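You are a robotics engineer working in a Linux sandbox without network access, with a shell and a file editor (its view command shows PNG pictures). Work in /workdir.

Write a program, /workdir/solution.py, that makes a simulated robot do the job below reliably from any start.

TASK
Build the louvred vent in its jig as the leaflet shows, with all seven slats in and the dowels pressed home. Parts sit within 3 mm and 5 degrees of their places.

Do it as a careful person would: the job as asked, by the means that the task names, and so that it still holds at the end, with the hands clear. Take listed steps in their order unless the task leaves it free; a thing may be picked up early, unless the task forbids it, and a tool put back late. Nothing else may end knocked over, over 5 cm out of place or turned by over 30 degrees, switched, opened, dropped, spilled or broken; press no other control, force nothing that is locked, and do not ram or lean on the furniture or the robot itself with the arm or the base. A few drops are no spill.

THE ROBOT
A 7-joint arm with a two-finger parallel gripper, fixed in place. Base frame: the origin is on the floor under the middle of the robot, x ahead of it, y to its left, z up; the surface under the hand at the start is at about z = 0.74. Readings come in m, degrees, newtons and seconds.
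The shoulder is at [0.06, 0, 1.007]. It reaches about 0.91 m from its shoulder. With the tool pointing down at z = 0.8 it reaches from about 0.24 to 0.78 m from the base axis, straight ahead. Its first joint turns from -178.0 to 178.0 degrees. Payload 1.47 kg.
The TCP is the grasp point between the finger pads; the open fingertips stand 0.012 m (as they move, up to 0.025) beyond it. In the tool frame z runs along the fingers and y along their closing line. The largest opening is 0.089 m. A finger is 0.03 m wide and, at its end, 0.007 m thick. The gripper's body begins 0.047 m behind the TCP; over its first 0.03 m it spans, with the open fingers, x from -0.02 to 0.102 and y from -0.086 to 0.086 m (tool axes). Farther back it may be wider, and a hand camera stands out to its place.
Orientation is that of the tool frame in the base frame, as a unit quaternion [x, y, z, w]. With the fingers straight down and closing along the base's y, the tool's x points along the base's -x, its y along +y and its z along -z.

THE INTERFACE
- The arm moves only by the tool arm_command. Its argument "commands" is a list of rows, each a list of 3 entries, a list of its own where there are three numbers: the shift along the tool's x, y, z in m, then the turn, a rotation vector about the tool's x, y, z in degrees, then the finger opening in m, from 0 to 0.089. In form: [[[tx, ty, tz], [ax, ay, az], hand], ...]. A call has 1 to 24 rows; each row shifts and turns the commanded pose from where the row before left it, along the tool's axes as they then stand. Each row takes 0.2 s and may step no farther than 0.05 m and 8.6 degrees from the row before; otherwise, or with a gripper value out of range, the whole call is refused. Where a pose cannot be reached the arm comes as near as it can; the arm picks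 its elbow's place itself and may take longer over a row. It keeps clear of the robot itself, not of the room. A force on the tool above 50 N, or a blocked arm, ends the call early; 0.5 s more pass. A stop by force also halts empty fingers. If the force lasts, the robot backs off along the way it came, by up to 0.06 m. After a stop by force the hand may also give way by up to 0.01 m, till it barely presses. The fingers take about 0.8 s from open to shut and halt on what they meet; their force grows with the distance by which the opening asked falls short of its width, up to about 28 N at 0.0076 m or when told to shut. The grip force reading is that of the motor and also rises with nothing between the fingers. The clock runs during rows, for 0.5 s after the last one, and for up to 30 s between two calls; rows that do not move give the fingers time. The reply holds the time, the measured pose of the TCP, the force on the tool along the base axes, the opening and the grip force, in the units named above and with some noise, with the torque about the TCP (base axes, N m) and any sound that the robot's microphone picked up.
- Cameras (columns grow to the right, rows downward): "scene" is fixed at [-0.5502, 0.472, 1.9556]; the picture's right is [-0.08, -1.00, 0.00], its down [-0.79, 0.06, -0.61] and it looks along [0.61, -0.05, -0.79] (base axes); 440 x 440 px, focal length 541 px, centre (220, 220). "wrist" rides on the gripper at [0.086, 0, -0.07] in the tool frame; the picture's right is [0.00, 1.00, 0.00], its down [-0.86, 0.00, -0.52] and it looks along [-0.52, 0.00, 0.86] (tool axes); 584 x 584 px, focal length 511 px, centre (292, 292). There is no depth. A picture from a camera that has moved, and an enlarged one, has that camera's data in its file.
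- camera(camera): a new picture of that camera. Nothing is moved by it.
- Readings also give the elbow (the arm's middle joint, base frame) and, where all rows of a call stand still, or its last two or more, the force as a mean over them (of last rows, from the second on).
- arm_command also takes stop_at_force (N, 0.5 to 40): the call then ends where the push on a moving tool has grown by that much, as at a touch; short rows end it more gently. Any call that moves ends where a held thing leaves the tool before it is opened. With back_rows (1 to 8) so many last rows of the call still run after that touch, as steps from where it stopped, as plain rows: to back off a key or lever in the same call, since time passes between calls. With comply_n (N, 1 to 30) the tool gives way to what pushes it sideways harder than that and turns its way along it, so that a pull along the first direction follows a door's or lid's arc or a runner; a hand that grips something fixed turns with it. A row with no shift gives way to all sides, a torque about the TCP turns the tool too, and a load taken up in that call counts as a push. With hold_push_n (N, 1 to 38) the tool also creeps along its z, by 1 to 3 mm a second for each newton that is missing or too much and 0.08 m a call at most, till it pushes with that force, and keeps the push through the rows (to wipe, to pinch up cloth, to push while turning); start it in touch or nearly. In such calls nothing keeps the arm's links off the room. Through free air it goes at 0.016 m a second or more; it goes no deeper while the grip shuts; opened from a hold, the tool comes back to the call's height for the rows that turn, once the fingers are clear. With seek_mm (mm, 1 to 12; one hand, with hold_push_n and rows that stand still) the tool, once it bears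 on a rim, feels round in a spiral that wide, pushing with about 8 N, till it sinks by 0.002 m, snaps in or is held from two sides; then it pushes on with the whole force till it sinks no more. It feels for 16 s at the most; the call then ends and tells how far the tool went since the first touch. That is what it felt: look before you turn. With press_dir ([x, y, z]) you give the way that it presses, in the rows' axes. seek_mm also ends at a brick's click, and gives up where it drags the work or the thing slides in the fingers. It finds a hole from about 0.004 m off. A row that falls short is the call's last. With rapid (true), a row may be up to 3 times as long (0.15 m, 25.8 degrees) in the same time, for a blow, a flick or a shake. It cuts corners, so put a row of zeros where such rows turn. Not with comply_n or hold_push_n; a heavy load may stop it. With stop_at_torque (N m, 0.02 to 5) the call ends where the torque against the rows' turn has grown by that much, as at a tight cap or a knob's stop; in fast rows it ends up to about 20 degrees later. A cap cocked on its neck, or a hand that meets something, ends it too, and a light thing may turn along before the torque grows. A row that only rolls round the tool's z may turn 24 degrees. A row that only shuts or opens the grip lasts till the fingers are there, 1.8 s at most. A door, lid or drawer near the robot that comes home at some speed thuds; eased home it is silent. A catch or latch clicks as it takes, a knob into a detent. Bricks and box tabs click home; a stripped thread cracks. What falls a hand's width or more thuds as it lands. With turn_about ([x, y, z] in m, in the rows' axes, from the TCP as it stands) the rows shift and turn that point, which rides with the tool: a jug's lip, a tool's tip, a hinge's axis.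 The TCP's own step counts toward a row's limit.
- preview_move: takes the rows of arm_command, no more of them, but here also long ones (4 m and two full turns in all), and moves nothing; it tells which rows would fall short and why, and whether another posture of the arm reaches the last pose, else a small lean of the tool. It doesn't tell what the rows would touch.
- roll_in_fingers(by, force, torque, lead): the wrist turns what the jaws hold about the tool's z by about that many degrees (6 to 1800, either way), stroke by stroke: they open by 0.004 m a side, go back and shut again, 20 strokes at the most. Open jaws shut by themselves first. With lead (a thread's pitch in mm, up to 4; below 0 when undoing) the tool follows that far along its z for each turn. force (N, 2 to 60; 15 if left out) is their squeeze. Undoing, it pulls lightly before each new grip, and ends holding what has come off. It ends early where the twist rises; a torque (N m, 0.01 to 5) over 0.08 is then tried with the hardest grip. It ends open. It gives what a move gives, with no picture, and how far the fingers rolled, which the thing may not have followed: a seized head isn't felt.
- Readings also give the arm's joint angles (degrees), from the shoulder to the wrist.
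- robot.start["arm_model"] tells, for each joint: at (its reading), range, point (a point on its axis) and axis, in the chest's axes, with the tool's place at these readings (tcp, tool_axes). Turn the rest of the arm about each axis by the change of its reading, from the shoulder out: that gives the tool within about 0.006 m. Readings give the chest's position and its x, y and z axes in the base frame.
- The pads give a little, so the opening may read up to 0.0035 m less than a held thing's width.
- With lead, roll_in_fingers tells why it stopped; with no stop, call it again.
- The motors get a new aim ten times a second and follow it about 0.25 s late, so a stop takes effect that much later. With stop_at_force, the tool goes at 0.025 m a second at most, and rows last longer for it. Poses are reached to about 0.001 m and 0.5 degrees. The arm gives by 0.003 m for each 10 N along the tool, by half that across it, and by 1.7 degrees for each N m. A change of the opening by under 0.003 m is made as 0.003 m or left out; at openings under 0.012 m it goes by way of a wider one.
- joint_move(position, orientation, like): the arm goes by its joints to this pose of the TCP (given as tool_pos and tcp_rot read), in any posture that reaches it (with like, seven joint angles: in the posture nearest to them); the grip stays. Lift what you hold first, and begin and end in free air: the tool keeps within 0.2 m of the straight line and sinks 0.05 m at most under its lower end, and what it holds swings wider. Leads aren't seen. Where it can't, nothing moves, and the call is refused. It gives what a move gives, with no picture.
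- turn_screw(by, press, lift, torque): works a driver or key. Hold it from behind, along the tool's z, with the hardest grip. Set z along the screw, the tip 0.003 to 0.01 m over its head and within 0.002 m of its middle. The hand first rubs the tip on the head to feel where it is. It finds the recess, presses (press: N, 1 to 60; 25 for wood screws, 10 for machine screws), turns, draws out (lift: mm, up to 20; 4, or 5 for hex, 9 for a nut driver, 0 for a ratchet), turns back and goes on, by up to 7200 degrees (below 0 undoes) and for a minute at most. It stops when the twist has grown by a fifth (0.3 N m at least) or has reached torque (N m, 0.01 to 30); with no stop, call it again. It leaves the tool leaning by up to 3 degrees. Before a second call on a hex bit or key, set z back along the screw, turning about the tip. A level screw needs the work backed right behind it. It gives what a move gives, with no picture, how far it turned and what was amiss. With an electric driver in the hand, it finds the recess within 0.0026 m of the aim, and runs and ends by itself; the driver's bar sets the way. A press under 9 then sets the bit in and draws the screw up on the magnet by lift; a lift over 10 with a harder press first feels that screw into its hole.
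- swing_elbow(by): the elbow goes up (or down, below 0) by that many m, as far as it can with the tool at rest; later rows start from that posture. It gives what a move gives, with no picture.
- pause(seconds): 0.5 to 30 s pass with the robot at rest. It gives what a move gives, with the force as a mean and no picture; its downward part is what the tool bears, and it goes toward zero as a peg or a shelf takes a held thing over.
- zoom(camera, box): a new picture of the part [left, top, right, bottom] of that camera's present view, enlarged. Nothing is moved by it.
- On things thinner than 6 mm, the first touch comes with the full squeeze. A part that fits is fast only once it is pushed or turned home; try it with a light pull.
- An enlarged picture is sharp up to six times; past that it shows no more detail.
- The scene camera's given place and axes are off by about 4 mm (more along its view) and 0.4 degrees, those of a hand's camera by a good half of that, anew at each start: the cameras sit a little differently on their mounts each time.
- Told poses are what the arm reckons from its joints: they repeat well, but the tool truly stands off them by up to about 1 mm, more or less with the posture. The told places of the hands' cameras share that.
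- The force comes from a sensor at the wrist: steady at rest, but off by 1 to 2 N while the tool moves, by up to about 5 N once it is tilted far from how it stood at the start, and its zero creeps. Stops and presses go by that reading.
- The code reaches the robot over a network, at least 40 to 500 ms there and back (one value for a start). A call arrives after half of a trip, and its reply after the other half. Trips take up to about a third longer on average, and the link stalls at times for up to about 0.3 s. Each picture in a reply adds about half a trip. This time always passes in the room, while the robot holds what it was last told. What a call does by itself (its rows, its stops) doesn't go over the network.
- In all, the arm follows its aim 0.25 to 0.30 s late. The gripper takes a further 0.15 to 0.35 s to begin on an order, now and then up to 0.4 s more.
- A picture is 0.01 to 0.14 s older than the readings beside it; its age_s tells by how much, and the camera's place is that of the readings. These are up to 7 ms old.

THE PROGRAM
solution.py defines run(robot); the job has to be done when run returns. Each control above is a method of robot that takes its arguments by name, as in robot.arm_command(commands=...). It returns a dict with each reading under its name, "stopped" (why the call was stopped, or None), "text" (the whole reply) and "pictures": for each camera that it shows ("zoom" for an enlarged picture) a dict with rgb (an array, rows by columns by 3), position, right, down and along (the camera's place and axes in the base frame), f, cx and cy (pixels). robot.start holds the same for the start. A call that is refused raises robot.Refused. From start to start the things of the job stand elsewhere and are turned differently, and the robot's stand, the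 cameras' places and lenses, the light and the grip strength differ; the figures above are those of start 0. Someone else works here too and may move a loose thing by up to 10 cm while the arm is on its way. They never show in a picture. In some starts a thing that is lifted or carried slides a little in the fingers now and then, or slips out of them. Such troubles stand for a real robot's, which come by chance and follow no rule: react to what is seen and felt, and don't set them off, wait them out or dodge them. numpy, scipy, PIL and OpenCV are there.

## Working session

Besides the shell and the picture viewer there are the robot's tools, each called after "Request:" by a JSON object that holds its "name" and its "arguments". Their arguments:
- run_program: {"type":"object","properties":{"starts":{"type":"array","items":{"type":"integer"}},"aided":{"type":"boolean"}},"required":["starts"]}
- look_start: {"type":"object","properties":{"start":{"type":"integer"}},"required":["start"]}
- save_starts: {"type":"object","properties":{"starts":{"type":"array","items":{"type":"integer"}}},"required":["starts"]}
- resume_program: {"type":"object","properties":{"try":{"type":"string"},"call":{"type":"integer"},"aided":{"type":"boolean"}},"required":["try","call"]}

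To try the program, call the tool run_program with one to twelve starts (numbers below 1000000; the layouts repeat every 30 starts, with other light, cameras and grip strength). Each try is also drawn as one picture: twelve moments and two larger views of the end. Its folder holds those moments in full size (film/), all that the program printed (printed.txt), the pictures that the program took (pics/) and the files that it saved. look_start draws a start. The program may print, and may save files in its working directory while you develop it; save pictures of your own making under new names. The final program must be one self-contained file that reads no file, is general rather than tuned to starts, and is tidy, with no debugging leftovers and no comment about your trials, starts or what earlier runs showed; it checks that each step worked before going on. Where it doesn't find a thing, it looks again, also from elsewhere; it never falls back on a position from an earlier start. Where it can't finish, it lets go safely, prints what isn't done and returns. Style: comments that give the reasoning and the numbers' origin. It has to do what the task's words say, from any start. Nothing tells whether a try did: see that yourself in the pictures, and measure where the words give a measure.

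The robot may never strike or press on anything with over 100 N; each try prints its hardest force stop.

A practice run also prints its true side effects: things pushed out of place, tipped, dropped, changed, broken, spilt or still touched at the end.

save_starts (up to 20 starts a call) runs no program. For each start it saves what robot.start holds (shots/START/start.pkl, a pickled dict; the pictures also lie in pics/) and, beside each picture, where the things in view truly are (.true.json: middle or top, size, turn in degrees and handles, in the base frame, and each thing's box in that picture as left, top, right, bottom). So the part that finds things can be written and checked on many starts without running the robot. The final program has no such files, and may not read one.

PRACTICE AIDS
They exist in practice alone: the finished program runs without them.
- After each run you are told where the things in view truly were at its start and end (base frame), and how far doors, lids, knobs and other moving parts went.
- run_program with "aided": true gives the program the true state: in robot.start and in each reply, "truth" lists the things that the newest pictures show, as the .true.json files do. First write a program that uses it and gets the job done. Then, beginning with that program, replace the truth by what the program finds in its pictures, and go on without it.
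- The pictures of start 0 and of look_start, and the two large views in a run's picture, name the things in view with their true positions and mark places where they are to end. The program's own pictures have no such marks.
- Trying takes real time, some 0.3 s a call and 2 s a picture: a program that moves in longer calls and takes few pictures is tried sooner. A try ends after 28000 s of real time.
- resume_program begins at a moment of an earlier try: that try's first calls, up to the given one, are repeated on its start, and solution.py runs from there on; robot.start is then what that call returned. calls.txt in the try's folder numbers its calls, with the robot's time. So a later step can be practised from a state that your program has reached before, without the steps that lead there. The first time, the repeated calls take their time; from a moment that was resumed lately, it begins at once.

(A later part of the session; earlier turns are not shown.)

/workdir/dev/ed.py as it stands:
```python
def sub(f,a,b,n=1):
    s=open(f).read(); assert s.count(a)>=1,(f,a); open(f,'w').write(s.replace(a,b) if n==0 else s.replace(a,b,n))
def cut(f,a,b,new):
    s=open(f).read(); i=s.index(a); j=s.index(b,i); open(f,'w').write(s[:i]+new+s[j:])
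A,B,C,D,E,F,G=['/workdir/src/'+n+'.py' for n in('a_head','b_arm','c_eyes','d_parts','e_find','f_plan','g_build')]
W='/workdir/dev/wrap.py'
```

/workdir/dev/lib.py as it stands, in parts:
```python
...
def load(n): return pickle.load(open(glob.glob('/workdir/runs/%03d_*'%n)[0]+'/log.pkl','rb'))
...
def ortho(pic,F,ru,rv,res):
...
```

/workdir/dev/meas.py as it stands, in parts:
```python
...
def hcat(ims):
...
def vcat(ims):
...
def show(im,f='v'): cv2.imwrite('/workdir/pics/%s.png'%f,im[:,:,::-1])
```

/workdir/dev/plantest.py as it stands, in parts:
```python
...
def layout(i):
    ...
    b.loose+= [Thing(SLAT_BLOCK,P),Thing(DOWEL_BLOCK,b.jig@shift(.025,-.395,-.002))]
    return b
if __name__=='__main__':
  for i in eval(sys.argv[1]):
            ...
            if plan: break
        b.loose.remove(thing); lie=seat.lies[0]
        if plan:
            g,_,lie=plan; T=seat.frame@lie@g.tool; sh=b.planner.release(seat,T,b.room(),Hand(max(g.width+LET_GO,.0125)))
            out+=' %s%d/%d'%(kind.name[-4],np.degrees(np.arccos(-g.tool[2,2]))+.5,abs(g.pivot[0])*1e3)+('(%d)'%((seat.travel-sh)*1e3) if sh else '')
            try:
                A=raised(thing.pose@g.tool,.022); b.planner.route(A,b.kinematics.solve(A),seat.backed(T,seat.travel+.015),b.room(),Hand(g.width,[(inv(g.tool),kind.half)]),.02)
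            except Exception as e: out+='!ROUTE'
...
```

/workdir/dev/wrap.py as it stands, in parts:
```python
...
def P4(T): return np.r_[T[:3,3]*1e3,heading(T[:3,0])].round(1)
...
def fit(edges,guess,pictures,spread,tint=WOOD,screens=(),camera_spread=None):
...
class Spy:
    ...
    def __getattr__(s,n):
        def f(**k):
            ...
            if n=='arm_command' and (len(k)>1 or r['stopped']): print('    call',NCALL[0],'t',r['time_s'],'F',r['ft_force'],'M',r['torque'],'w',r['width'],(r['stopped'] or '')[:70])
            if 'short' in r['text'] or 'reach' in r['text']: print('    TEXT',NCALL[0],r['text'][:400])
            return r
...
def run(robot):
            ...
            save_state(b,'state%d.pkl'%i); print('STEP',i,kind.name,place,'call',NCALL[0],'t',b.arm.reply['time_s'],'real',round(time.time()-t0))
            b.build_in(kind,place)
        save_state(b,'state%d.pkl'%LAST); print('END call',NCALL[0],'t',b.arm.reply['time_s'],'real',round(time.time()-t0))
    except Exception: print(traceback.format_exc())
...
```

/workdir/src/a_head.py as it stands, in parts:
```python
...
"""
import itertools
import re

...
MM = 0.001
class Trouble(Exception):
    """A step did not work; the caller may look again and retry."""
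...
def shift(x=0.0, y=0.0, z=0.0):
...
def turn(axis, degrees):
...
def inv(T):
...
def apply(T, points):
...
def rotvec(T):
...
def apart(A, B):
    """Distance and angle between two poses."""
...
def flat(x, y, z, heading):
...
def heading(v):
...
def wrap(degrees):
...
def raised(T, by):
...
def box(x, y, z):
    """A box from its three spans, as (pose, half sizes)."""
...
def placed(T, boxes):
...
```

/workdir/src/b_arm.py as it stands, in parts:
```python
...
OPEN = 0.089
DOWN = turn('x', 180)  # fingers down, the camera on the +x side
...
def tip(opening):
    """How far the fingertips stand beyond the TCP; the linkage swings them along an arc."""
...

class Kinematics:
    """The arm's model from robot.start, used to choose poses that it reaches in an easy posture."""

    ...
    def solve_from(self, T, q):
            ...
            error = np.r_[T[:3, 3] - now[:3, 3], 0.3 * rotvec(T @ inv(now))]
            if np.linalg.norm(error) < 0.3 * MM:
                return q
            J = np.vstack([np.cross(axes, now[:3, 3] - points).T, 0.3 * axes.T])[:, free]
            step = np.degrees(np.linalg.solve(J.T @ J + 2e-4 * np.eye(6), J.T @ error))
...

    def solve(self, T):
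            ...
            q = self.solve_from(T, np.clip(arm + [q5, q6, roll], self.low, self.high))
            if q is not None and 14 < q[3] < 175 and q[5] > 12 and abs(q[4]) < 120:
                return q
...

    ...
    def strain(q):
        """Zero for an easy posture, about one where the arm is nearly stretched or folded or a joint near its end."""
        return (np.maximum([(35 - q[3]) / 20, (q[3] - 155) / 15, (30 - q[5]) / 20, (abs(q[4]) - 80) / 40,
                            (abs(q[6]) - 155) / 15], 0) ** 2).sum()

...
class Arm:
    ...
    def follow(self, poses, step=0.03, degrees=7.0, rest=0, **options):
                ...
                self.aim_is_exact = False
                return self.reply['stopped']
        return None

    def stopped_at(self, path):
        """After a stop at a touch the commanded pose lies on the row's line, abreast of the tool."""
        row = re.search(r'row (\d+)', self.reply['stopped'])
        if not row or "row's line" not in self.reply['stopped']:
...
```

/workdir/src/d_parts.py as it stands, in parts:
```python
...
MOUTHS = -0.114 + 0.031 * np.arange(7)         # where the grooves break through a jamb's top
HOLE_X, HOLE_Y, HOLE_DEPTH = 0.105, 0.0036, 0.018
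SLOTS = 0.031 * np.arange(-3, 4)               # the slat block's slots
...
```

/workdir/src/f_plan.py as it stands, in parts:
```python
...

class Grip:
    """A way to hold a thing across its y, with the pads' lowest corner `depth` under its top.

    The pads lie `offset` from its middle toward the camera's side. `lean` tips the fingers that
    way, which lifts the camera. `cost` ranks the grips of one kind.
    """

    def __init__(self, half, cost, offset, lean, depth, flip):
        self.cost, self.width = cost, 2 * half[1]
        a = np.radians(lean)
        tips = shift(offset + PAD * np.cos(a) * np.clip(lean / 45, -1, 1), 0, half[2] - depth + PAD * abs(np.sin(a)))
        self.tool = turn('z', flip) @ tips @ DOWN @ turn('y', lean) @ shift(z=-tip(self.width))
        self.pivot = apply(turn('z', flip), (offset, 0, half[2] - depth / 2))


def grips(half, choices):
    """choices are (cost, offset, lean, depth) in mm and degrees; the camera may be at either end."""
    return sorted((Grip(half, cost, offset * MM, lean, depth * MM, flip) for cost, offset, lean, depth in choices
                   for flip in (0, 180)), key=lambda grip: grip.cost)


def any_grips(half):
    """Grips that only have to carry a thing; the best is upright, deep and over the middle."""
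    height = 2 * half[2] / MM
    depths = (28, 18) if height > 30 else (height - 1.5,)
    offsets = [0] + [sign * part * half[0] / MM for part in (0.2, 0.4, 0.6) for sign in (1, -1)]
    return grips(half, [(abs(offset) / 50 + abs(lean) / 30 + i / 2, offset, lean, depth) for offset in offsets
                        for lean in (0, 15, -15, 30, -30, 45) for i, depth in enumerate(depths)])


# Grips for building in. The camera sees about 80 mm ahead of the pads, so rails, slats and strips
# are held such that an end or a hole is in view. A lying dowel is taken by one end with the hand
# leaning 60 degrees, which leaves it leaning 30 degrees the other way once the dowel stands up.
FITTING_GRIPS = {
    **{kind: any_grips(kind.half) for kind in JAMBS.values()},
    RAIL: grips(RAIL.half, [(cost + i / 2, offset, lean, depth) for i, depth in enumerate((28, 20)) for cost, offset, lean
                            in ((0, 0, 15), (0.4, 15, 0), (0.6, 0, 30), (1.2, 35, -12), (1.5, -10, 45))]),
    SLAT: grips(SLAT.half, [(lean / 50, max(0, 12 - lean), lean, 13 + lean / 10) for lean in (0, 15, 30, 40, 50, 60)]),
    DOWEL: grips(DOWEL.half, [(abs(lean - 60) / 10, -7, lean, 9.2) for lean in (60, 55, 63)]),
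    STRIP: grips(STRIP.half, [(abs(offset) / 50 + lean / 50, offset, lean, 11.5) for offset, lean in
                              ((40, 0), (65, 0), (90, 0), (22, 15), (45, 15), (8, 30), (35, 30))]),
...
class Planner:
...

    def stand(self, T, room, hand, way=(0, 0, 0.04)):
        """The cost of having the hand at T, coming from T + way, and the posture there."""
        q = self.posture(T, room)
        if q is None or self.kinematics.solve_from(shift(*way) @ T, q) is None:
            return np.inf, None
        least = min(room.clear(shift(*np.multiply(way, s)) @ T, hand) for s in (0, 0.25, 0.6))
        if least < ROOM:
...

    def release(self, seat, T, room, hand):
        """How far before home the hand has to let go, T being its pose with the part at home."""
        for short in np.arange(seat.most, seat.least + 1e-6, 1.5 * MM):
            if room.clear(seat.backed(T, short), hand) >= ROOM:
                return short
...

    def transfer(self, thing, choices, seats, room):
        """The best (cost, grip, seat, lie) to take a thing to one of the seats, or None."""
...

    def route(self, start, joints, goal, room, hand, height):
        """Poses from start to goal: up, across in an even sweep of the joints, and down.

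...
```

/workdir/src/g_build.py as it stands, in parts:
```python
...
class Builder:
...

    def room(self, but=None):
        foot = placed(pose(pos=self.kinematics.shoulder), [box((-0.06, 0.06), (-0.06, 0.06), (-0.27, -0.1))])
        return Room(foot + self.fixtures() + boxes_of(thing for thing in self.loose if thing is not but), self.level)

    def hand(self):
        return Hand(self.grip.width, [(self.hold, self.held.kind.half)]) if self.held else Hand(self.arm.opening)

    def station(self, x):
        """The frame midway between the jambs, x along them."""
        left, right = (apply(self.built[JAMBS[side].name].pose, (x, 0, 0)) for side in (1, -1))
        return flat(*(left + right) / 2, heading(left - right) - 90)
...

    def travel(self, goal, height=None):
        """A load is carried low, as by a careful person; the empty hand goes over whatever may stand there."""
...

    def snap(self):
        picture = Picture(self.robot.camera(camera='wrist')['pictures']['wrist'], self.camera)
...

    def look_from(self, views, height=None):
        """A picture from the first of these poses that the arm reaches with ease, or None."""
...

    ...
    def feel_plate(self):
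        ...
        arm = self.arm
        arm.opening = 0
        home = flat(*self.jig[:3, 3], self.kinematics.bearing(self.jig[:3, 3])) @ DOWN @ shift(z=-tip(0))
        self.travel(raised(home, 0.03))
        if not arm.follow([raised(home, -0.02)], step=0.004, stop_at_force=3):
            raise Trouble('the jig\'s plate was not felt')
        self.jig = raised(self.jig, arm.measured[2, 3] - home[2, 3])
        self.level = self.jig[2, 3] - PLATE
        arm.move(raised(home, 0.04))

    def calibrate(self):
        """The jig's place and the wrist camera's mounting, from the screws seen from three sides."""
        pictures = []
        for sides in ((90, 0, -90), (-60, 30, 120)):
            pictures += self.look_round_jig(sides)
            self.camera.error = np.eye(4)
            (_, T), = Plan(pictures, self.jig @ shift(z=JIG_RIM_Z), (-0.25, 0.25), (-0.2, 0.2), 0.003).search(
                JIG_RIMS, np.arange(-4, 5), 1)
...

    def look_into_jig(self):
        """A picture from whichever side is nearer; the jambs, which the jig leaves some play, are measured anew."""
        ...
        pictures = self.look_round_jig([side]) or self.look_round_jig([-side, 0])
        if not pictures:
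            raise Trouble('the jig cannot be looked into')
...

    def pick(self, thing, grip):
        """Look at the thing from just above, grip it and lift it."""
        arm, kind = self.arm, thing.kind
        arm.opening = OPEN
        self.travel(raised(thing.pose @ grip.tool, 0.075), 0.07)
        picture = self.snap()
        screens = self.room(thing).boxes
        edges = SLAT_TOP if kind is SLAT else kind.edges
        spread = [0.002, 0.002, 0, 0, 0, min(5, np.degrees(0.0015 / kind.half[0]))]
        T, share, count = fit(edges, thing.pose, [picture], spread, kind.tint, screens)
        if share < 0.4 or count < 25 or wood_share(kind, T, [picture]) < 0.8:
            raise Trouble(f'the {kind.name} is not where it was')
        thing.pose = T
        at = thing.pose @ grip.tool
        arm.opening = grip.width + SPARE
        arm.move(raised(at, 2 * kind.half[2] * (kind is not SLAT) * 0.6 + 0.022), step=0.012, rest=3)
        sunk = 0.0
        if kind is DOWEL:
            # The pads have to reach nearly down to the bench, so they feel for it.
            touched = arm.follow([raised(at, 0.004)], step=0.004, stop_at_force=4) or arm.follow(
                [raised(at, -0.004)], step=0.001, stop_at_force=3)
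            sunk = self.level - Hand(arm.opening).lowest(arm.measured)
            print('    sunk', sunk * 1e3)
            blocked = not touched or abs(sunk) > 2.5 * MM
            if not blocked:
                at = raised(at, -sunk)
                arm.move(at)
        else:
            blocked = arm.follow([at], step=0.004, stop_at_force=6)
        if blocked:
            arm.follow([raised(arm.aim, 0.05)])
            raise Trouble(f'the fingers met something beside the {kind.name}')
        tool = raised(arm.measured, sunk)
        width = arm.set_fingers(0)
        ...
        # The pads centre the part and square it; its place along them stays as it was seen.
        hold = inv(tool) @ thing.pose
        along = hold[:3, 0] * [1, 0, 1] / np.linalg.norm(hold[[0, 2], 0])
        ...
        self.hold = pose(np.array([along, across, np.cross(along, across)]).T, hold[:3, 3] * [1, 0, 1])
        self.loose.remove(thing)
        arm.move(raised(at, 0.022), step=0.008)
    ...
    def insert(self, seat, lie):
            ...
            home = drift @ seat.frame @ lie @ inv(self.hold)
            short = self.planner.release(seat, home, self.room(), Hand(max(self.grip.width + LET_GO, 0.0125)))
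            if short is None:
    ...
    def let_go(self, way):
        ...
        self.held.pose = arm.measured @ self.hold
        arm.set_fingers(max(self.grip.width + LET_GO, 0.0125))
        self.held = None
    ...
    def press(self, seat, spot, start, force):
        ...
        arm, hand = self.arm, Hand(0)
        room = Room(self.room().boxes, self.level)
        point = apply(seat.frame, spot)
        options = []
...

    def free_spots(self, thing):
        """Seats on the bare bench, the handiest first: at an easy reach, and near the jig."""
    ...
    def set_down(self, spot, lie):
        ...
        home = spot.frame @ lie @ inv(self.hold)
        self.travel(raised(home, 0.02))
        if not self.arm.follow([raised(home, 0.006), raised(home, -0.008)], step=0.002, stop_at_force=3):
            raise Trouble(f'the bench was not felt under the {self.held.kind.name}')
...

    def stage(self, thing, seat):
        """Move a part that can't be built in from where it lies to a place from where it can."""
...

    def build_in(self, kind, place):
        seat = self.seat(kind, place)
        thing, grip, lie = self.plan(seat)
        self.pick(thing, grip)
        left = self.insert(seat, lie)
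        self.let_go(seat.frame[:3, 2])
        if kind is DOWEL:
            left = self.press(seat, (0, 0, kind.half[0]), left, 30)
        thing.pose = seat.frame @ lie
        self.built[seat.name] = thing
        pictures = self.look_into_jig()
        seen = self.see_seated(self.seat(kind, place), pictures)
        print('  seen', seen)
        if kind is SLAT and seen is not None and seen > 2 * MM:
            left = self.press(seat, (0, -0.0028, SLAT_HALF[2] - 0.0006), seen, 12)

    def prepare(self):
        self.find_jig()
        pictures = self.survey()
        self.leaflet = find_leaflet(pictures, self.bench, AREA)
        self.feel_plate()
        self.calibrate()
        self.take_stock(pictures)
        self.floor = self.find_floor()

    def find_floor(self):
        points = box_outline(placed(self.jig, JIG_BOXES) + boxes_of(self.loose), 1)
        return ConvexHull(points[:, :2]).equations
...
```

```bash
cd /workdir && python - <<'E'
exec(open('/workdir/dev/ed.py').read())
sub(D,"0.105, 0.0036, 0.018","0.105, 0.0036, 0.017")
# ---- arm
sub(B,"            if q is not None and 14 < q[3] < 175 and q[5] > 12 and abs(q[4]) < 120:","            if q is not None and q[3] < 175 and q[5] > 12 and abs(q[4]) < 120:")
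sub(B,'''            if np.linalg.norm(error) < 0.3 * MM:
                return q
''','''            if np.linalg.norm(error) < 0.3 * MM:
                return q if q[3] > 42 else None   # the arm is straight at 23; this leaves 9 mm for the model's error
''')
sub(B,"[(35 - q[3]) / 20,","[(60 - q[3]) / 20,")
sub(B,'''                return self.reply['stopped']
        return None
''','''                return self.reply['stopped']
            if 'out of reach' in self.reply['text']:
                self.aim, self.aim_is_exact = self.measured, False
                raise Trouble('a pose is out of reach')
        return None
''')
# ---- route
s=open(F).read(); s=s[:s.index("    def route(self")]+'''    def leg(self, start, joints, goal, room, hand, height):
        """Up, and across in an even sweep of the joints, at the lowest clear level `height` or more above the bench.

        Returns the poses, which end over the goal, and the posture there; or None.
        """
        kinematics = self.kinematics
        for level in room.level + height + np.array([0, 0.015, 0.03, 0.05, 0.08, 0.12, 0.17, 0.22]):
            A, B = (raised(T, max(0, level - hand.lowest(T))) for T in (start, goal))
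            qa, qb = joints if A[2, 3] == start[2, 3] else kinematics.solve_from(A, joints), kinematics.solve(B)
            if qa is None or qb is None:
                continue
            count = int(max(np.abs(qb - qa).max() / 6.5, apart(A, B)[0] / 0.035, apart(A, B)[1] / 7.5)) + 1
            postures = np.linspace(qa, qb, count + 1)[1:-1]
            sweep = [kinematics.forward(q)[0] for q in postures]
            sweep = [raised(T, max(0, level - hand.lowest(T))) for T in sweep]
            if count == 1 or (all(room.gap(T, hand) > 0.012 for T in [A, *sweep, B])
                              and all(gap(kinematics.link_points(q), room.boxes) > 0.045 for q in postures)):
                # The arm lags its aim and would cut the corner without a still row there.
                return [A, A] * int(A[2, 3] > start[2, 3]) + sweep + [B], qb
        return None

    def drawn_in(self, T):
        out = (T[:3, 3] - self.kinematics.shoulder) * [1, 1, 0]
        return shift(*out * min(0, 0.42 / np.linalg.norm(out) - 1)) @ T

    def route(self, start, joints, goal, room, hand, height):
        """Poses from start to goal, and the posture there. A far end may need the hand drawn in to pass the leaflet."""
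        for vias in ([], [start], [goal], [start, goal]):
            poses, q = [start], joints
            for T in [self.drawn_in(via) for via in vias] + [goal]:
                leg = self.leg(poses[-1], q, T, room, hand, height)
                if leg is None:
                    break
                poses, q = poses + leg[0], leg[1]
            else:
                return poses[1:] + [poses[-1], goal] * int(poses[-1][2, 3] > goal[2, 3]), q
        raise Trouble('no clear way was found')
'''
open(F,'w').write(s)
# ---- builder
cut(G,"    def room(self, but=None):","    def hand(self):",'''    def room(self, but=None):
        """All that is known to stand about. What lies beyond the surveyed area is not known, so it counts as wall."""
        boxes = placed(pose(pos=self.kinematics.shoulder), [box((-0.06, 0.06), (-0.06, 0.06), (-0.27, -0.1))])
        if self.jig is not None:
            (_, back), (right, left) = AREA
            boxes += placed(self.bench, [box((back, back + 0.2), (right, left), (0, 0.8))]
                            + [box((-0.2, back), (y, 1.3 * y), (0, 0.8)) for y in (right, left)])
        return Room(boxes + self.fixtures() + boxes_of(thing for thing in self.loose if thing is not but), self.level)

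''')
cut(G,"    def travel(self, goal","    def snap(self)",'''    def travel(self, goal, height=0.07):
        """The tallest loose things, the slats in their block, stand 0.058 m high; go over them wherever they may be."""
        poses, q = self.planner.route(self.arm.aim, self.arm.joints, goal, self.room(self.held), self.hand(), height)
        self.arm.move(*poses, step=0.045, degrees=8.4, rest=1)
        q = self.arm.joints if self.held else self.kinematics.solve_from(goal, q)
        if q is not None:
            self.arm.take_posture(q)

''')
sub(G,"def look_from(self, views, height=None)","def look_from(self, views, height)")
cut(G,"    def look_into_jig(self):","        if not pictures:",'''    def look_into_jig(self, side):
        """A picture from the left (1) or the right; the jambs, which the jig leaves some play, are measured anew."""
        pictures = self.look_round_jig([90 * side]) or self.look_round_jig([0])
''')
cut(G,"    def pick(self, thing, grip):","        tool = raised(arm.measured, sunk)",'''    def pick(self, thing, grip):
        """Look at the thing from just above, grip it and lift it."""
        arm, kind = self.arm, thing.kind
        arm.opening = OPEN
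        self.travel(raised(thing.pose @ grip.tool, 0.065))
        picture = self.snap()
        screens = self.room(thing).boxes
        edges = SLAT_TOP if kind is SLAT else kind.edges
        spread = [0.002, 0.002, 0, 0, 0, min(5, np.degrees(0.0015 / kind.half[0]))]
        T, share, count = fit(edges, thing.pose, [picture], spread, kind.tint, screens)
        if share < 0.4 or count < 25 or wood_share(kind, T, [picture]) < 0.8:
            raise Trouble(f'the {kind.name} is not where it was')
        thing.pose = T
        at = thing.pose @ grip.tool
        arm.opening = grip.width + SPARE
        arm.move(raised(at, 0.055), rest=4)
        sunk = 0.0
        if kind is DOWEL:
            # The pads have to reach nearly down to the bench, so they feel for it.
            touched = arm.follow([raised(at, 0.004)], step=0.005, stop_at_force=4) or arm.follow(
                [raised(at, -0.004)], step=0.001, stop_at_force=3)
            sunk = self.level - Hand(arm.opening).lowest(arm.measured)
            blocked = not touched or abs(sunk) > 2.5 * MM
            if not blocked:
                at = raised(at, -sunk)
                arm.move(at)
        else:
            blocked = arm.follow([at], step=0.005, stop_at_force=5)
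        if blocked:
            arm.follow([raised(arm.aim, 0.05)])
            raise Trouble(f'the fingers met something beside the {kind.name}')
''')
cut(G,"        arm.opening = 0\n        self.travel(seat.backed(home, start","    def free_spots(",'''        arm.opening = 0
        self.travel(seat.backed(home, start + 0.008), 0.085)
        way, idle = seat.frame[:3, 2], np.array(arm.reply['ft_force'])
        arm.follow([seat.backed(home, -0.004)], step=0.002, stop_at_force=4)
        # The arm gives sideways under a push, by up to 0.4 of it, which would cock and wedge a dowel.
        # So push on in small steps and steer the side force out.
        for _ in range(30):
            felt = np.array(arm.reply['ft_force']) - idle
            left = (arm.measured[:3, 3] - home[:3, 3]) @ way
            if felt @ way > force or left < -2.5 * MM or arm.follow(
                    [shift(*0.35 * MM * (felt - way * (felt @ way)) - 0.002 * way) @ arm.aim], rest=2):
                break
        arm.follow([seat.backed(home, max(left, 0) + by) for by in (0.003, 0.02)], step=0.008)
        return left

''')
sub(G,"        room = Room(self.room().boxes, self.level)\n","        room = self.room()\n")
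sub(G,"        self.travel(raised(home, 0.02))\n        if not self.arm.follow([raised(home, 0.006), raised(home, -0.008)], step=0.002, stop_at_force=3):",
      "        self.travel(raised(home, spot.travel + 0.02))\n        if not self.arm.follow([raised(home, -0.012)], step=0.002, stop_at_force=3):")
s=open(G).read(); i=s.index("    def build_in(self"); j=s.index("    def prepare(self")
s=s[:i]+'''    def build_in(self, kind, place):
        seat = self.seat(kind, place)
        thing, grip, lie = self.plan(seat)
        self.pick(thing, grip)
        left = self.insert(seat, lie)
        self.let_go(seat.frame[:3, 2])
        if kind is DOWEL:
            left = self.press(seat, (0, 0, kind.half[0]), left, 31)
        thing.pose = seat.frame @ lie
        self.built[seat.name] = thing
        across = apply(inv(self.jig), seat.frame[:3, 3])[1]
        side = np.sign(across) if abs(across) > 0.03 else -np.sign(self.arm.joints[6])
        seen = self.see_seated(self.seat(kind, place), self.look_into_jig(side))
        print('  seen', seen)
        if kind is SLAT and seen is not None and seen > 2 * MM:
            left = self.press(seat, (0, -0.0028, SLAT_HALF[2] - 0.0006), seen, 10)

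    def recover(self):
        """After a trouble: put back what is still in the hand, and look at everything afresh."""
        arm = self.arm
        if self.held and arm.set_fingers(0) > self.grip.width - 4 * MM:
            self.set_down(Seat('bench', self.held.kind, self.held.pose, [np.eye(4)], 0.016), np.eye(4))
        self.held = None
        arm.follow([raised(arm.aim, 0.03)])
        self.take_stock()

'''+s[j:]
open(G,'w').write(s)
sub(W,"            b.build_in(kind,place)\n",'''            for attempt in range(3):
                try: b.build_in(kind,place); break
                except Trouble as e:
                    print('TROUBLE',e,'call',NCALL[0],'w',b.arm.reply['width'],P4(b.arm.measured)); b.robot.camera(camera='scene'); b.snap(); b.recover()
            else: break
''')
sub(W,"if 'short' in r['text'] or 'reach' in r['text']","if 'short' in r['text'] or 'reach' in r['text'] or (r['stopped'] and 'as much as' not in r['stopped']) or 'sound' in r['text']")
sub(W,"r['text'][:400]","r['text'].split('elbow:')[-1][:400].replace('\\n',' | ')")
sub('/workdir/dev/plantest.py',"g,_,lie=plan","_,g,_,lie=plan")
sub('/workdir/dev/plantest.py',"kind.half)]),.02)","kind.half)]),.07)")
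sub('/workdir/dev/plantest.py',"        b.loose.remove(thing); lie",'''        if not plan:
            thing=things[0]; t1=time.time()
            try:
                def pick(th,g): b._g=g
                def set_down(spot,lie):
                    g=b._g; A=raised(thing.pose@g.tool,.022); thing.pose=spot.frame@lie
                    b.planner.route(A,b.kinematics.solve(A),raised(thing.pose@g.tool,.024),b.room(thing),Hand(g.width,[(inv(g.tool),kind.half)]),.07)
                b.pick,b.set_down=pick,set_down; b.stage(thing,seat); out+=' [staged %.0fs]'%(time.time()-t1)
                plan=b.planner.transfer(thing,FITTING_GRIPS[kind],[seat],b.room(thing))
            except Trouble as e: out+=' [%s]'%e
        b.loose.remove(thing); lie''')
sub('/workdir/dev/plantest.py',"    return b\n","    b.floor=b.find_floor()\n    return b\n")
E
(python dev/plantest.py 'range(0,10)' > /tmp/p1.txt 2>&1 & python dev/plantest.py 'range(10,20)' > /tmp/p2.txt 2>&1; wait); cat /tmp/p1.txt /tmp/p2.txt
```

```text
Still running in the background as job /tmp/bash_jobs.1000/553db03affd4 (pid 2930).
```

```bash
cat /tmp/p1.txt /tmp/p2.txt; ps aux | grep plantest | head
```

```text
agent     2958  0.0  0.0   4320  2688 ?        S    17:09   0:00 grep plantest
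```

```bash
pkill -f plantest; cd /workdir && cat > dev/t2.py <<'E'
__name__='x'
exec(open('/workdir/dev/plantest.py').read())
for i in range(20):
    b=layout(i); out=''
    for th in b.loose:
        if th.kind is STRIP or th.kind is DOWEL or th.kind is RAIL:
            room=b.room(th); G=any_grips(th.kind.half); hand=Hand(G[0].width+SPARE)
            c=[(round(g.cost+b.planner.stand(th.pose@g.tool,room,hand,(0,0,.065))[0],1),k) for k,g in enumerate(G[:60] if th.kind is not STRIP else G)]
            best,k=min(c)
            if best>0.5: out+=' %s r%d cost %.1f n%d lean %d off %d;'%(th.kind.name,b.kinematics.radius(th.pose[:3,3])*1e3,best,sum(np.isfinite(x[0]) for x in c),np.degrees(np.arccos(-G[k].tool[2,2])),G[k].pivot[0]*1e3)
    print(i,out,flush=True)
E
timeout 500 python dev/t2.py
```

```text
0  cover strip r753 cost 0.7 n31 lean 15 off 0; dowel r353 cost inf n0 lean 0 off 0;
1  cover strip r752 cost 0.6 n31 lean 15 off 0; cover strip r771 cost inf n0 lean 0 off 0; dowel r564 cost inf n0 lean 0 off 0; dowel r736 cost inf n0 lean 0 off 0;
2 
3  cover strip r729 cost inf n0 lean 0 off 0; dowel r660 cost 0.7 n26 lean 15 off 0; dowel r437 cost 0.6 n29 lean 15 off -6;
4  cover strip r752 cost 0.6 n31 lean 15 off 0; dowel r755 cost inf n0 lean 0 off 0; dowel r308 cost 0.7 n21 lean 0 off -9;
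5 
6 
7 
8 
9  cover strip r774 cost 1.4 n17 lean 29 off 0; dowel r774 cost inf n0 lean 0 off 0;
10  dowel r213 cost inf n0 lean 0 off 0;
11  end rail r309 cost 1.1 n46 lean 0 off 0; cover strip r780 cost 1.6 n13 lean 45 off 0; cover strip r802 cost 4.0 n1 lean 45 off 90;
12 
13  cover strip r816 cost 2.2 n7 lean 45 off -30;
14  end rail r337 cost 1.3 n7 lean 0 off 0; end rail r642 cost 1.3 n18 lean 0 off 0; cover strip r764 cost 1.0 n24 lean 29 off 0; dowel r551 cost inf n0 lean 0 off 0;
15  cover strip r854 cost inf n0 lean 0 off 0; dowel r300 cost inf n0 lean 0 off 0;
16  dowel r817 cost 1.2 n5 lean 29 off 0;
17  end rail r253 cost 1.0 n60 lean 15 off 0; cover strip r790 cost 1.0 n20 lean 29 off 0; dowel r379 cost inf n0 lean 0 off 0;
18  dowel r762 cost 0.7 n19 lean 15 off 0;
19  cover strip r799 cost 2.2 n8 lean 45 off 0; dowel r802 cost inf n0 lean 0 off 0; dowel r630 cost inf n0 lean 0 off 0;
```

```bash
cd /workdir && cat > dev/t2.py <<'E'
__name__='x'
exec(open('/workdir/dev/plantest.py').read())
for i in (0,1,3,4,9,10,11,13,14,15,16,17,19):
    b=layout(i); out=''
    b.loose=[t for t in b.loose if t.kind in(STRIP,DOWEL,SLAT_BLOCK,DOWEL_BLOCK)]
    for th in b.loose:
        if th.kind is STRIP or th.kind is DOWEL:
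            room=b.room(th); G=any_grips(th.kind.half); hand=Hand(G[0].width+SPARE)
            c=[(round(g.cost+b.planner.stand(th.pose@g.tool,room,hand,(0,0,.065))[0],1),k) for k,g in enumerate(G)]
            best,k=min(c)
            if best>1.5:
                nik=sum(b.kinematics.solve(th.pose@g.tool) is not None for g in G)
                near=[(o.kind.name,round(gap(apply(th.pose,th.kind.points),o.boxes)*1e3)) for o in b.loose if o is not th and gap(apply(th.pose,th.kind.points),o.boxes)<.04]
                print(i,th.kind.name,'r',round(b.kinematics.radius(th.pose[:3,3])*1e3),'rel',round(wrap(heading(th.pose[:3,0])-b.kinematics.bearing(th.pose[:3,3]))),'jig',P4(inv(b.jig)@th.pose),'cost',best,'ik',nik,near,'fix',round(gap(apply(th.pose,th.kind.points),b.fixtures())*1e3),flush=True)
E
timeout 500 python dev/t2.py
```

```text
0 dowel r 354 rel -171 jig [-118.09 -125.16   -7.    177.  ] cost inf ik 21 [] fix 7
1 cover strip r 771 rel 93 jig [-46.67 486.49  -5.   146.  ] cost inf ik 0 [] fix 50
1 dowel r 565 rel 41 jig [  57.98 -114.55   -7.     43.  ] cost inf ik 77 [] fix -5
1 dowel r 737 rel 39 jig [ 226.98 -205.77   -7.     33.  ] cost inf ik 35 [] fix -6
3 cover strip r 730 rel 86 jig [ 32.53 472.35  -5.   133.  ] cost inf ik 0 [('cover strip', 38)] fix 50
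4 dowel r 756 rel 26 jig [ 259.51 -190.21   -7.     13.  ] cost inf ik 35 [] fix -3
9 dowel r 774 rel -83 jig [ 261.63 -181.02   -7.    -81.  ] cost inf ik 0 [] fix -3
10 dowel r 214 rel -101 jig [-176. -101.   -7. -114.] cost inf ik 48 [] fix 0
11 cover strip r 781 rel -53 jig [ 21.52 371.43  -5.    -0.  ] cost 1.6 ik 15 [('cover strip', 35)] fix 50
11 cover strip r 803 rel 120 jig [ -43.69  440.3    -5.   -180.  ] cost 4.0 ik 1 [('cover strip', 35)] fix 50
13 cover strip r 816 rel -46 jig [119.5  412.24  -5.    -7.  ] cost 2.2 ik 7 [] fix 50
14 dowel r 552 rel -169 jig [  93.34 -131.52   -7.   -169.  ] cost inf ik 42 [] fix 11
15 cover strip r 855 rel 120 jig [ 65.72 441.92  -5.   173.  ] cost inf ik 0 [] fix 50
15 dowel r 301 rel -71 jig [-170.14 -121.05   -7.    -47.  ] cost inf ik 84 [] fix 6
17 dowel r 380 rel -78 jig [ -72. -378.   -7. -112.] cost 2.3 ik 84 [('dowel block', 14)] fix 50
19 cover strip r 799 rel -52 jig [ 55.56 423.18  -5.    -6.  ] cost 2.2 ik 10 [] fix 50
19 dowel r 803 rel 69 jig [ 299.87 -203.39   -7.     65.  ] cost inf ik 0 [] fix -3
19 dowel r 631 rel 12 jig [ 129.53 -127.87   -7.     14.  ] cost inf ik 42 [] fix 8
```

```bash
cd /workdir && cat > dev/t3.py <<'E'
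__name__='x'
exec(open('/workdir/dev/plantest.py').read())
ims=[]
for i in range(20):
    b=layout(i)
    T=[t for f in glob.glob(f'/workdir/shots/{i}/pics/*.true.json') for t in json.load(open(f))['things'] if t['name'] in('leaflet','dowel block','slat block')]
    print(i,P4(b.jig),{t['name']:P4(inv(b.jig)@flat(*t['centre'],t['yaw'])).round().tolist() for t in T})
for i in (1,4,9,19,15,10):
    b=layout(i); p=Picture(b.robot.start['pictures']['scene'],Camera())
    ims.append(ortho(p,b.bench@turn('z',-90)@turn('x',180),(-.2,.55),(-.45,.3),.0015))
show(vcat([hcat(ims[:3]),hcat(ims[3:])]))
E
python dev/t3.py
```

```text
0 [352. 364. 752.  45.] {}
1 [324. 452. 752.  45.] {}
2 [452.  68. 752.   1.] {'slat block': [36.0, -251.0, 0.0, -88.0], 'leaflet': [353.0, 36.0, 121.0, -88.0]}
3 [340. 372. 752.  45.] {}
4 [380. 356. 752.  45.] {}
5 [280. 444. 752.  45.] {}
6 [324. 408. 752.  45.] {}
7 [460. -16. 752.   0.] {'leaflet': [284.0, 93.0, 121.0, -91.0]}
8 [376. 392. 752.  45.] {}
9 [272. 512. 752.  45.] {}
10 [444.  52. 752.   0.] {}
11 [508. 248. 752.  -1.] {}
12 [440.  20. 752.   0.] {}
13 [352. 436. 752.  45.] {}
14 [288. 420. 752.  45.] {'dowel block': [25.0, -378.0, -2.0, -90.0]}
15 [500. 252. 752.   1.] {}
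16 [312. 400. 752.  45.] {}
17 [448. 168. 752.   0.] {}
18 [352. 348. 752.  45.] {}
19 [316. 456. 752.  44.] {}
```

View /workdir/pics/v.png

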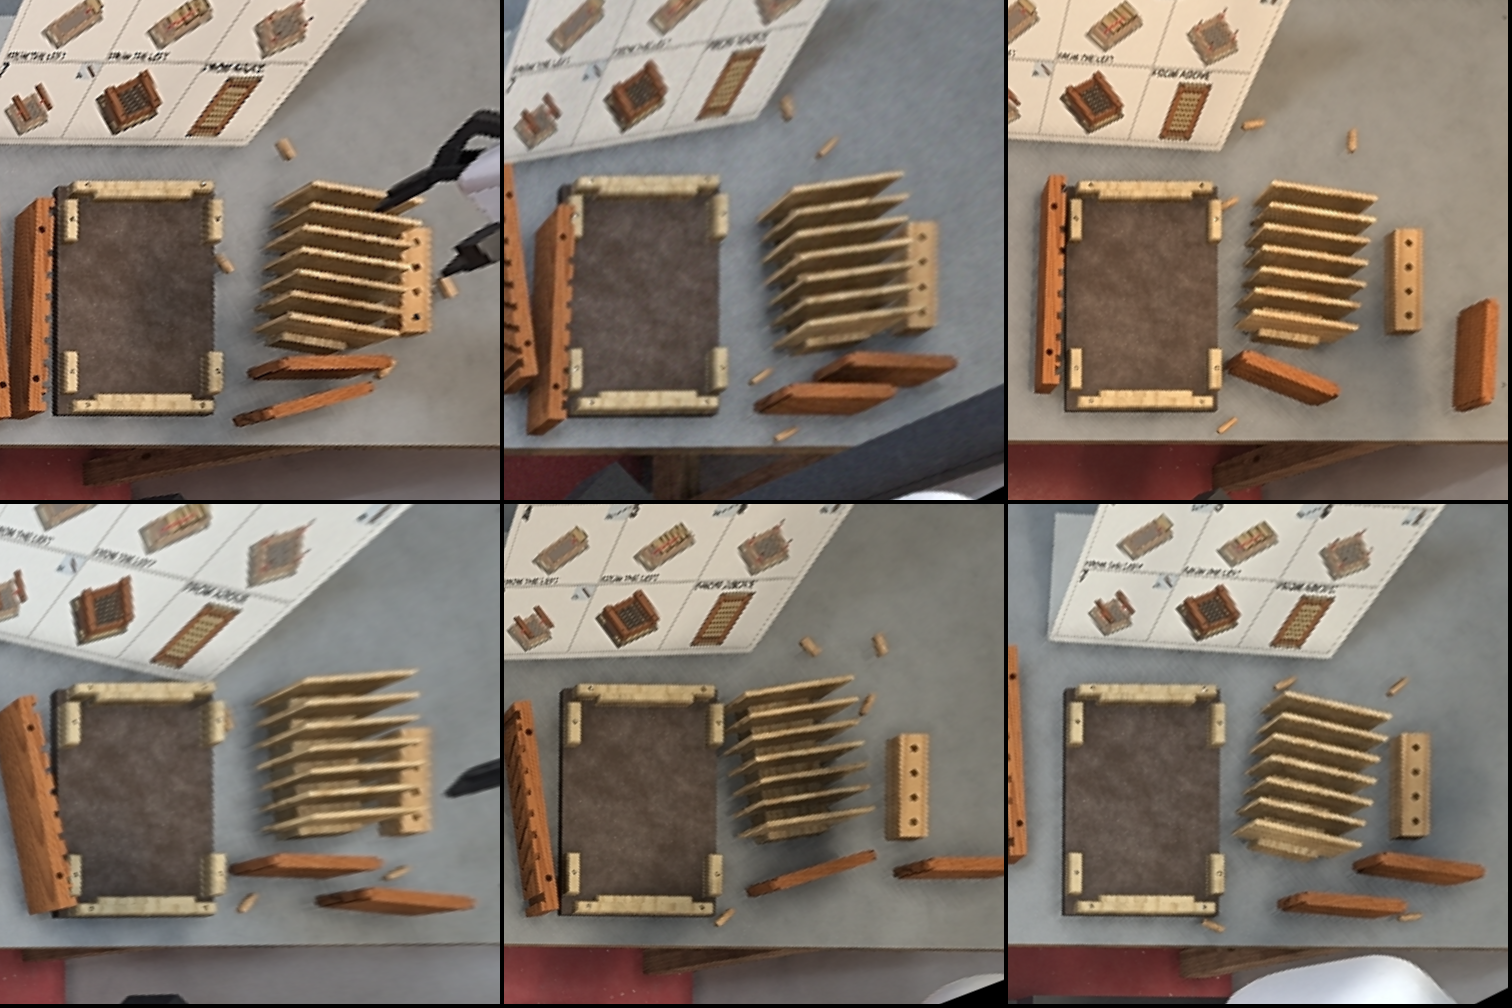

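```bash
cd /workdir && python - <<'E'
exec(open('/workdir/dev/ed.py').read())
cut(F,"class Grip:","# Grips for building in.",'''class Grip:
    """A way to hold a thing, with the pads' lowest corner `depth` under its top.

    The hand is turned by `yaw` against the thing; at 0 the fingers close along its y and the camera is
    on its +x side. The pads lie `offset` from its middle toward the camera's side. `lean` tips the fingers
    that way, which lifts the camera. With `roll` they come in tipped sideways, and the squeeze then
    tips the thing to match. `cost` ranks the grips of one kind.
    """

    def __init__(self, half, cost, offset, lean, depth, yaw, roll):
        self.cost, self.width = cost, 2 * half[0 if yaw % 180 else 1]
        a = np.radians(lean)
        tips = shift(offset + PAD * np.cos(a) * np.clip(lean / 45, -1, 1), 0, half[2] - depth + PAD * abs(np.sin(a)))
        self.tool = turn('z', yaw) @ tips @ DOWN @ turn('y', lean) @ shift(z=-tip(self.width))
        edge = shift(0, -np.sign(roll) * half[1], -half[2])
        self.approach = edge @ turn('x', roll) @ inv(edge) @ self.tool
        self.pivot = apply(turn('z', yaw), (offset, 0, half[2] - depth / 2))


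def grips(half, choices, yaws=(0, 180), roll=0):
    """choices are (cost, offset, lean, depth) in mm and degrees."""
    return [Grip(half, cost, offset * MM, lean, depth * MM, yaw, roll) for cost, offset, lean, depth in choices
            for yaw in yaws]


def carrying(half, offsets, depths, cost=0.0, **how):
    """Grips that only have to carry a thing; the best is upright, deep and over the middle."""
    return grips(half, [(cost + abs(offset) / max(offsets) + abs(lean) / 30 + i / 2, offset, lean, depth)
                        for offset in sorted({*offsets, *np.negative(offsets)}) for i, depth in enumerate(depths)
                        for lean in (0, 15, -15, 30, -30, 45, 60)], **how)


# A dowel close by the jig can only be taken by its ends, a strip far across the arm's reach only with a roll.
CARRYING_GRIPS = {
    **{kind: carrying(kind.half, (0, 30, 60, 90), (28, 18)) for kind in JAMBS.values()},
    RAIL: carrying(RAIL.half, (0, 20, 40, 58), (28, 14)),
    SLAT: carrying(SLAT.half, (0, 25, 50), (18,)),
    DOWEL: carrying(DOWEL.half, (0, 9), (9.2,)) + grips(DOWEL.half, [(1.2, offset, 0, 9.2) for offset in (21, -21)]) + grips(
        DOWEL.half, [(0.8, 0, 0, 9.2), (1.1, 11, 0, 9.2), (1.1, -11, 0, 9.2), (1.4, 2, 20, 9.2), (1.4, -2, -20, 9.2),
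                     (1.8, 0, 33, 9.2), (2.3, 0, 45, 9.2), (2.8, 2, 60, 9.2)], yaws=(90, 270)),
    STRIP: [grip for roll in (0, 10, -10)
            for grip in carrying(STRIP.half, (0, 45, 90, 130), (11.5,), abs(roll) / 5, roll=roll)],
}

''')
sub(F,"**{kind: any_grips(kind.half) for kind in JAMBS.values()},\n    RAIL: grips","**{kind: CARRYING_GRIPS[kind] for kind in JAMBS.values()},\n    RAIL: grips")
cut(F,"    def transfer(self, thing","    def leg(self",'''    def takes(self, thing, choices, room):
        """(cost, grip, posture) for each grip that the hand can take on the thing, by the grips' rank."""
        for grip in sorted(choices, key=lambda grip: grip.cost):
            cost, q = self.stand(thing.pose @ grip.approach, room, bare_hand(grip.width + SPARE))
            if q is not None:
                yield grip.cost + cost, grip, q

    def transfer(self, takes, seat, room):
        """The best (cost, grip, lie) to bring a thing to the seat, or None."""
        best, best_cost = None, np.inf
        for take_cost, grip, start in takes:
            if grip.cost >= best_cost:
                break
            for lie in seat.lies:
                T = seat.frame @ lie @ grip.tool
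                q = self.posture(seat.backed(T, seat.least), room) if take_cost < best_cost else None
                if q is None:
                    continue
                cost = take_cost + self.kinematics.strain(q) + abs(q[6] - start[6]) / 400
                if cost >= best_cost or self.kinematics.solve_from(raised(seat.backed(T, seat.travel), 0.04), q) is None:
                    continue
                short = self.release(seat, T, room, grip)
                if short is not None and cost + (short - seat.most) / 0.006 < best_cost:
                    best_cost = cost + (short - seat.most) / 0.006
                    best = best_cost, grip, lie
        return best

''')
sub(F,"    def release(self, seat, T, room, hand):","    def release(self, seat, T, room, grip):")
sub(F,"if room.clear(seat.backed(T, short), hand) >= ROOM:","if room.clear(seat.backed(T, short), bare_hand(grip.loose)) >= ROOM:")
sub(F,"        a = np.radians(lean)\n","        self.loose = max(self.width + LET_GO, 0.0125)   # narrower openings go by way of a wider one\n        a = np.radians(lean)\n")
sub(F,"def stand(self, T, room, hand, way=(0, 0, 0.04)):\n        \"\"\"The cost of having the hand at T, coming from T + way, and the posture there.\"\"\"","def stand(self, T, room, hand):\n        \"\"\"The cost of having the hand at T, coming from above, and the posture there.\"\"\"")
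sub(F,"self.kinematics.solve_from(shift(*way) @ T, q) is None","self.kinematics.solve_from(raised(T, 0.07), q) is None")
sub(F,"room.clear(shift(*np.multiply(way, s)) @ T, hand) for s in (0, 0.25, 0.6))","room.clear(raised(T, by), hand) for by in (0, 0.01, 0.025))")
sub(B,"class Kinematics:","bare_hand = functools.cache(Hand)\n\n\nclass Kinematics:")
sub(A,"import itertools\n","import functools\nimport itertools\n")
sub(G,"self.planner.release(seat, home, self.room(), Hand(max(self.grip.width + LET_GO, 0.0125)))","self.planner.release(seat, home, self.room(), self.grip)")
sub(G,"arm.set_fingers(max(self.grip.width + LET_GO, 0.0125))","arm.set_fingers(self.grip.loose)")
sub(G,"self.travel(raised(thing.pose @ grip.tool, 0.065))","self.travel(raised(thing.pose @ grip.approach, 0.065))")
sub(G,"        at = thing.pose @ grip.tool\n","        at = thing.pose @ grip.approach\n")
cut(G,"        hold = inv(tool) @ thing.pose","        self.loose.remove(thing)",'''        hold = inv(tool) @ thing.pose @ grip.approach @ inv(grip.tool)
        square = inv(grip.tool)[:3, :3]
        swivel = np.degrees(rotvec(pose(hold[:3, :3] @ square.T))[1])
        self.held, self.grip = thing, grip
        self.hold = pose(turn('y', swivel)[:3, :3] @ square, hold[:3, 3] * [1, 0, 1])
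''')
cut(G,"    def stage(self, thing, seat):","    def build_in(self",'''    def stage(self, things, seat):
        """Move one of these parts, none of which can be built in from where it lies, to a place from where it can."""
        planner, kind = self.planner, seat.kind
        for thing in things:
            room, options = self.room(thing), []
            takes = list(itertools.islice(planner.takes(thing, CARRYING_GRIPS[kind], room), 8))
            for spot in itertools.islice(self.free_spots(thing), 150 * bool(takes)):
                there = planner.transfer(takes, spot, room)
                onward = there and planner.transfer(planner.takes(Thing(kind, spot.frame), FITTING_GRIPS[kind], room), seat, room)
                if onward:
                    options.append((there[0] + onward[0], spot, *there[1:]))
                if len(options) > 5:
                    break
            if options:
                _, spot, grip, lie = min(options, key=lambda option: option[0])
                self.pick(thing, grip)
                return self.set_down(spot, lie)
        raise Trouble(f'no grip takes a {kind.name} from where it lies')

    def plan(self, seat):
        """The handiest loose part for the seat, its grip and how it is to lie there."""
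        for _ in range(3):
            things = sorted((thing for thing in self.loose if thing.kind is seat.kind),
                            key=lambda thing: self.kinematics.radius(thing.pose[:3, 3]))
            if not things:
                raise Trouble(f'no {seat.kind.name} is to be found')
            for thing in things:
                room = self.room(thing)
                plan = self.planner.transfer(self.planner.takes(thing, FITTING_GRIPS[seat.kind], room), seat, room)
                if plan:
                    return thing, *plan[1:]
            self.stage(things, seat)
        raise Trouble(f'no grip takes a {seat.kind.name} to its place')

''')
E
cat > dev/t2.py <<'E'
__name__='x'
exec(open('/workdir/dev/plantest.py').read())
b=layout(12); room=Room([box((5,6),(5,6),(0,1))],.74)
for kind in (STRIP,DOWEL,JAMBS[1],RAIL):
    out=[]
    for rel in (0,30,45,60,75,90):
        lo,hi=.6,1.1
        for _ in range(6):
            r=(lo+hi)/2; th=Thing(kind,flat(.06+r,0,.74+kind.half[2],rel))
            if next(b.planner.takes(th,CARRYING_GRIPS[kind],room),None): lo=r
            else: hi=r
        out.append(round(lo*1e3))
    print(kind.name,out,flush=True)
E
timeout 550 python dev/t2.py
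```

```text
cover strip [952, 967, 913, 842, 780, 756]
dowel [834, 858, 834, 850, 850, 834]
left jamb [928, 936, 881, 803, 733, 709]
end rail [889, 905, 866, 795, 733, 709]
```

```bash
cd /workdir && cat > dev/t2.py <<'E'
__name__='x'
exec(open('/workdir/dev/plantest.py').read())
for i in range(20):
    b=layout(i); f=lambda th:'%d/%d'%(b.kinematics.radius(th.pose[:3,3])*1e3,90-abs(abs(wrap(heading(th.pose[:3,0])-b.kinematics.bearing(th.pose[:3,3])))-90))
    print(i,'sh',(b.kinematics.shoulder*1e3).round(),'jig',round(b.kinematics.radius(b.jig[:3,3])*1e3),'J',[f(t) for t in b.loose if t.kind in JAMBS.values()],'S',[f(t) for t in b.loose if t.kind is STRIP],'R',[f(t) for t in b.loose if t.kind is RAIL],'sl',max(f(t) for t in b.loose if t.kind is SLAT),'D',[f(t) for t in b.loose if t.kind is DOWEL])
E
timeout 550 python dev/t2.py
```

```text
0 sh [  60.   -0. 1007.] jig 467 J ['471/26', '654/15'] S ['595/43', '753/40'] R ['372/51', '484/80'] sl 634/71 D ['353/9', '664/64', '684/40']
1 sh [  60.    0. 1007.] jig 524 J ['578/35', '608/34'] S ['752/32', '771/87'] R ['357/63', '414/75'] sl 647/88 D ['611/62', '564/41', '736/38']
2 sh [  60.    0. 1007.] jig 398 J ['414/40', '669/45'] S ['505/37', '586/47'] R ['305/38', '323/52'] sl 554/68 D ['465/23']
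3 sh [  60.    0. 1007.] jig 466 J ['517/31', '571/26'] S ['639/36', '729/85'] R ['358/70', '480/61'] sl 632/76 D ['660/49', '437/32', '695/56']
4 sh [  60.   -0. 1007.] jig 479 J ['456/27', '539/21'] S ['559/40', '752/33'] R ['360/57', '444/52'] sl 613/63 D ['755/25', '368/34', '308/31']
5 sh [  60.   -0. 1007.] jig 496 J ['543/35', '590/46'] S ['631/47', '708/40'] R ['336/70', '397/62'] sl 653/81 D ['470/4', '573/14', '384/30']
6 sh [  60.    0. 1007.] jig 486 J ['517/33', '626/43'] S ['626/42', '667/47'] R ['291/72', '534/42'] sl 634/83 D ['479/69', '690/59', '374/25']
7 sh [  60.    0. 1007.] jig 401 J ['402/26', '484/38'] S ['509/58', '689/37'] R ['383/36', '387/50'] sl 602/79 D []
8 sh [  60.    0. 1007.] jig 503 J ['552/25', '578/31'] S ['590/35', '738/37'] R ['556/50', '476/83'] sl 742/73 D ['363/68', '428/62', '638/50']
9 sh [  60.    0. 1007.] jig 554 J ['621/35', '678/49'] S ['738/43', '774/53'] R ['506/31', '382/68'] sl 640/84 D ['326/65', '758/9', '774/83']
10 sh [  60.   -0. 1007.] jig 388 J ['520/27', '535/35'] S ['550/41', '646/85'] R ['324/50', '442/47'] sl 544/82 D ['590/48', '213/79', '407/27']
11 sh [  60.    0. 1007.] jig 512 J ['603/33', '674/46'] S ['780/53', '802/60'] R ['309/48', '340/75'] sl 584/76 D ['603/61', '624/61', '679/66']
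12 sh [  60.   -0. 1007.] jig 381 J ['380/27', '469/31'] S ['605/34', '678/44'] R ['334/39', '352/57'] sl 584/65 D ['514/2', '327/51', '669/38']
13 sh [  60.    0. 1007.] jig 525 J ['540/32', '619/33'] S ['663/39', '816/46'] R ['372/56', '409/7'] sl 676/75 D ['710/31', '494/47', '454/1']
14 sh [  60.   -0. 1007.] jig 478 J ['599/51', '710/36'] S ['664/43', '764/50'] R ['337/8', '642/86'] sl 610/80 D ['551/10', '372/85']
15 sh [  60.    0. 1007.] jig 507 J ['600/37', '672/54'] S ['731/52', '854/60'] R ['398/58', '332/75'] sl 590/87 D ['300/71', '677/45', '688/25']
16 sh [  60.    0. 1007.] jig 473 J ['665/74', '546/37'] S ['686/52', '526/27'] R ['317/76', '387/66'] sl 621/79 D ['433/21', '817/1', '351/82']
17 sh [  60.    0. 1007.] jig 423 J ['506/47', '551/49'] S ['681/41', '790/29'] R ['253/67', '294/83'] sl 542/80 D ['379/78', '652/44', '617/61']
18 sh [  60.   -0. 1007.] jig 454 J ['481/18', '591/27'] S ['592/38', '635/49'] R ['363/66', '427/84'] sl 666/73 D ['578/87', '762/22', '510/4']
19 sh [  60.    0. 1007.] jig 523 J ['586/21', '660/40'] S ['673/46', '799/51'] R ['407/66', '413/81'] sl 663/77 D ['359/35', '802/68', '630/11']
```

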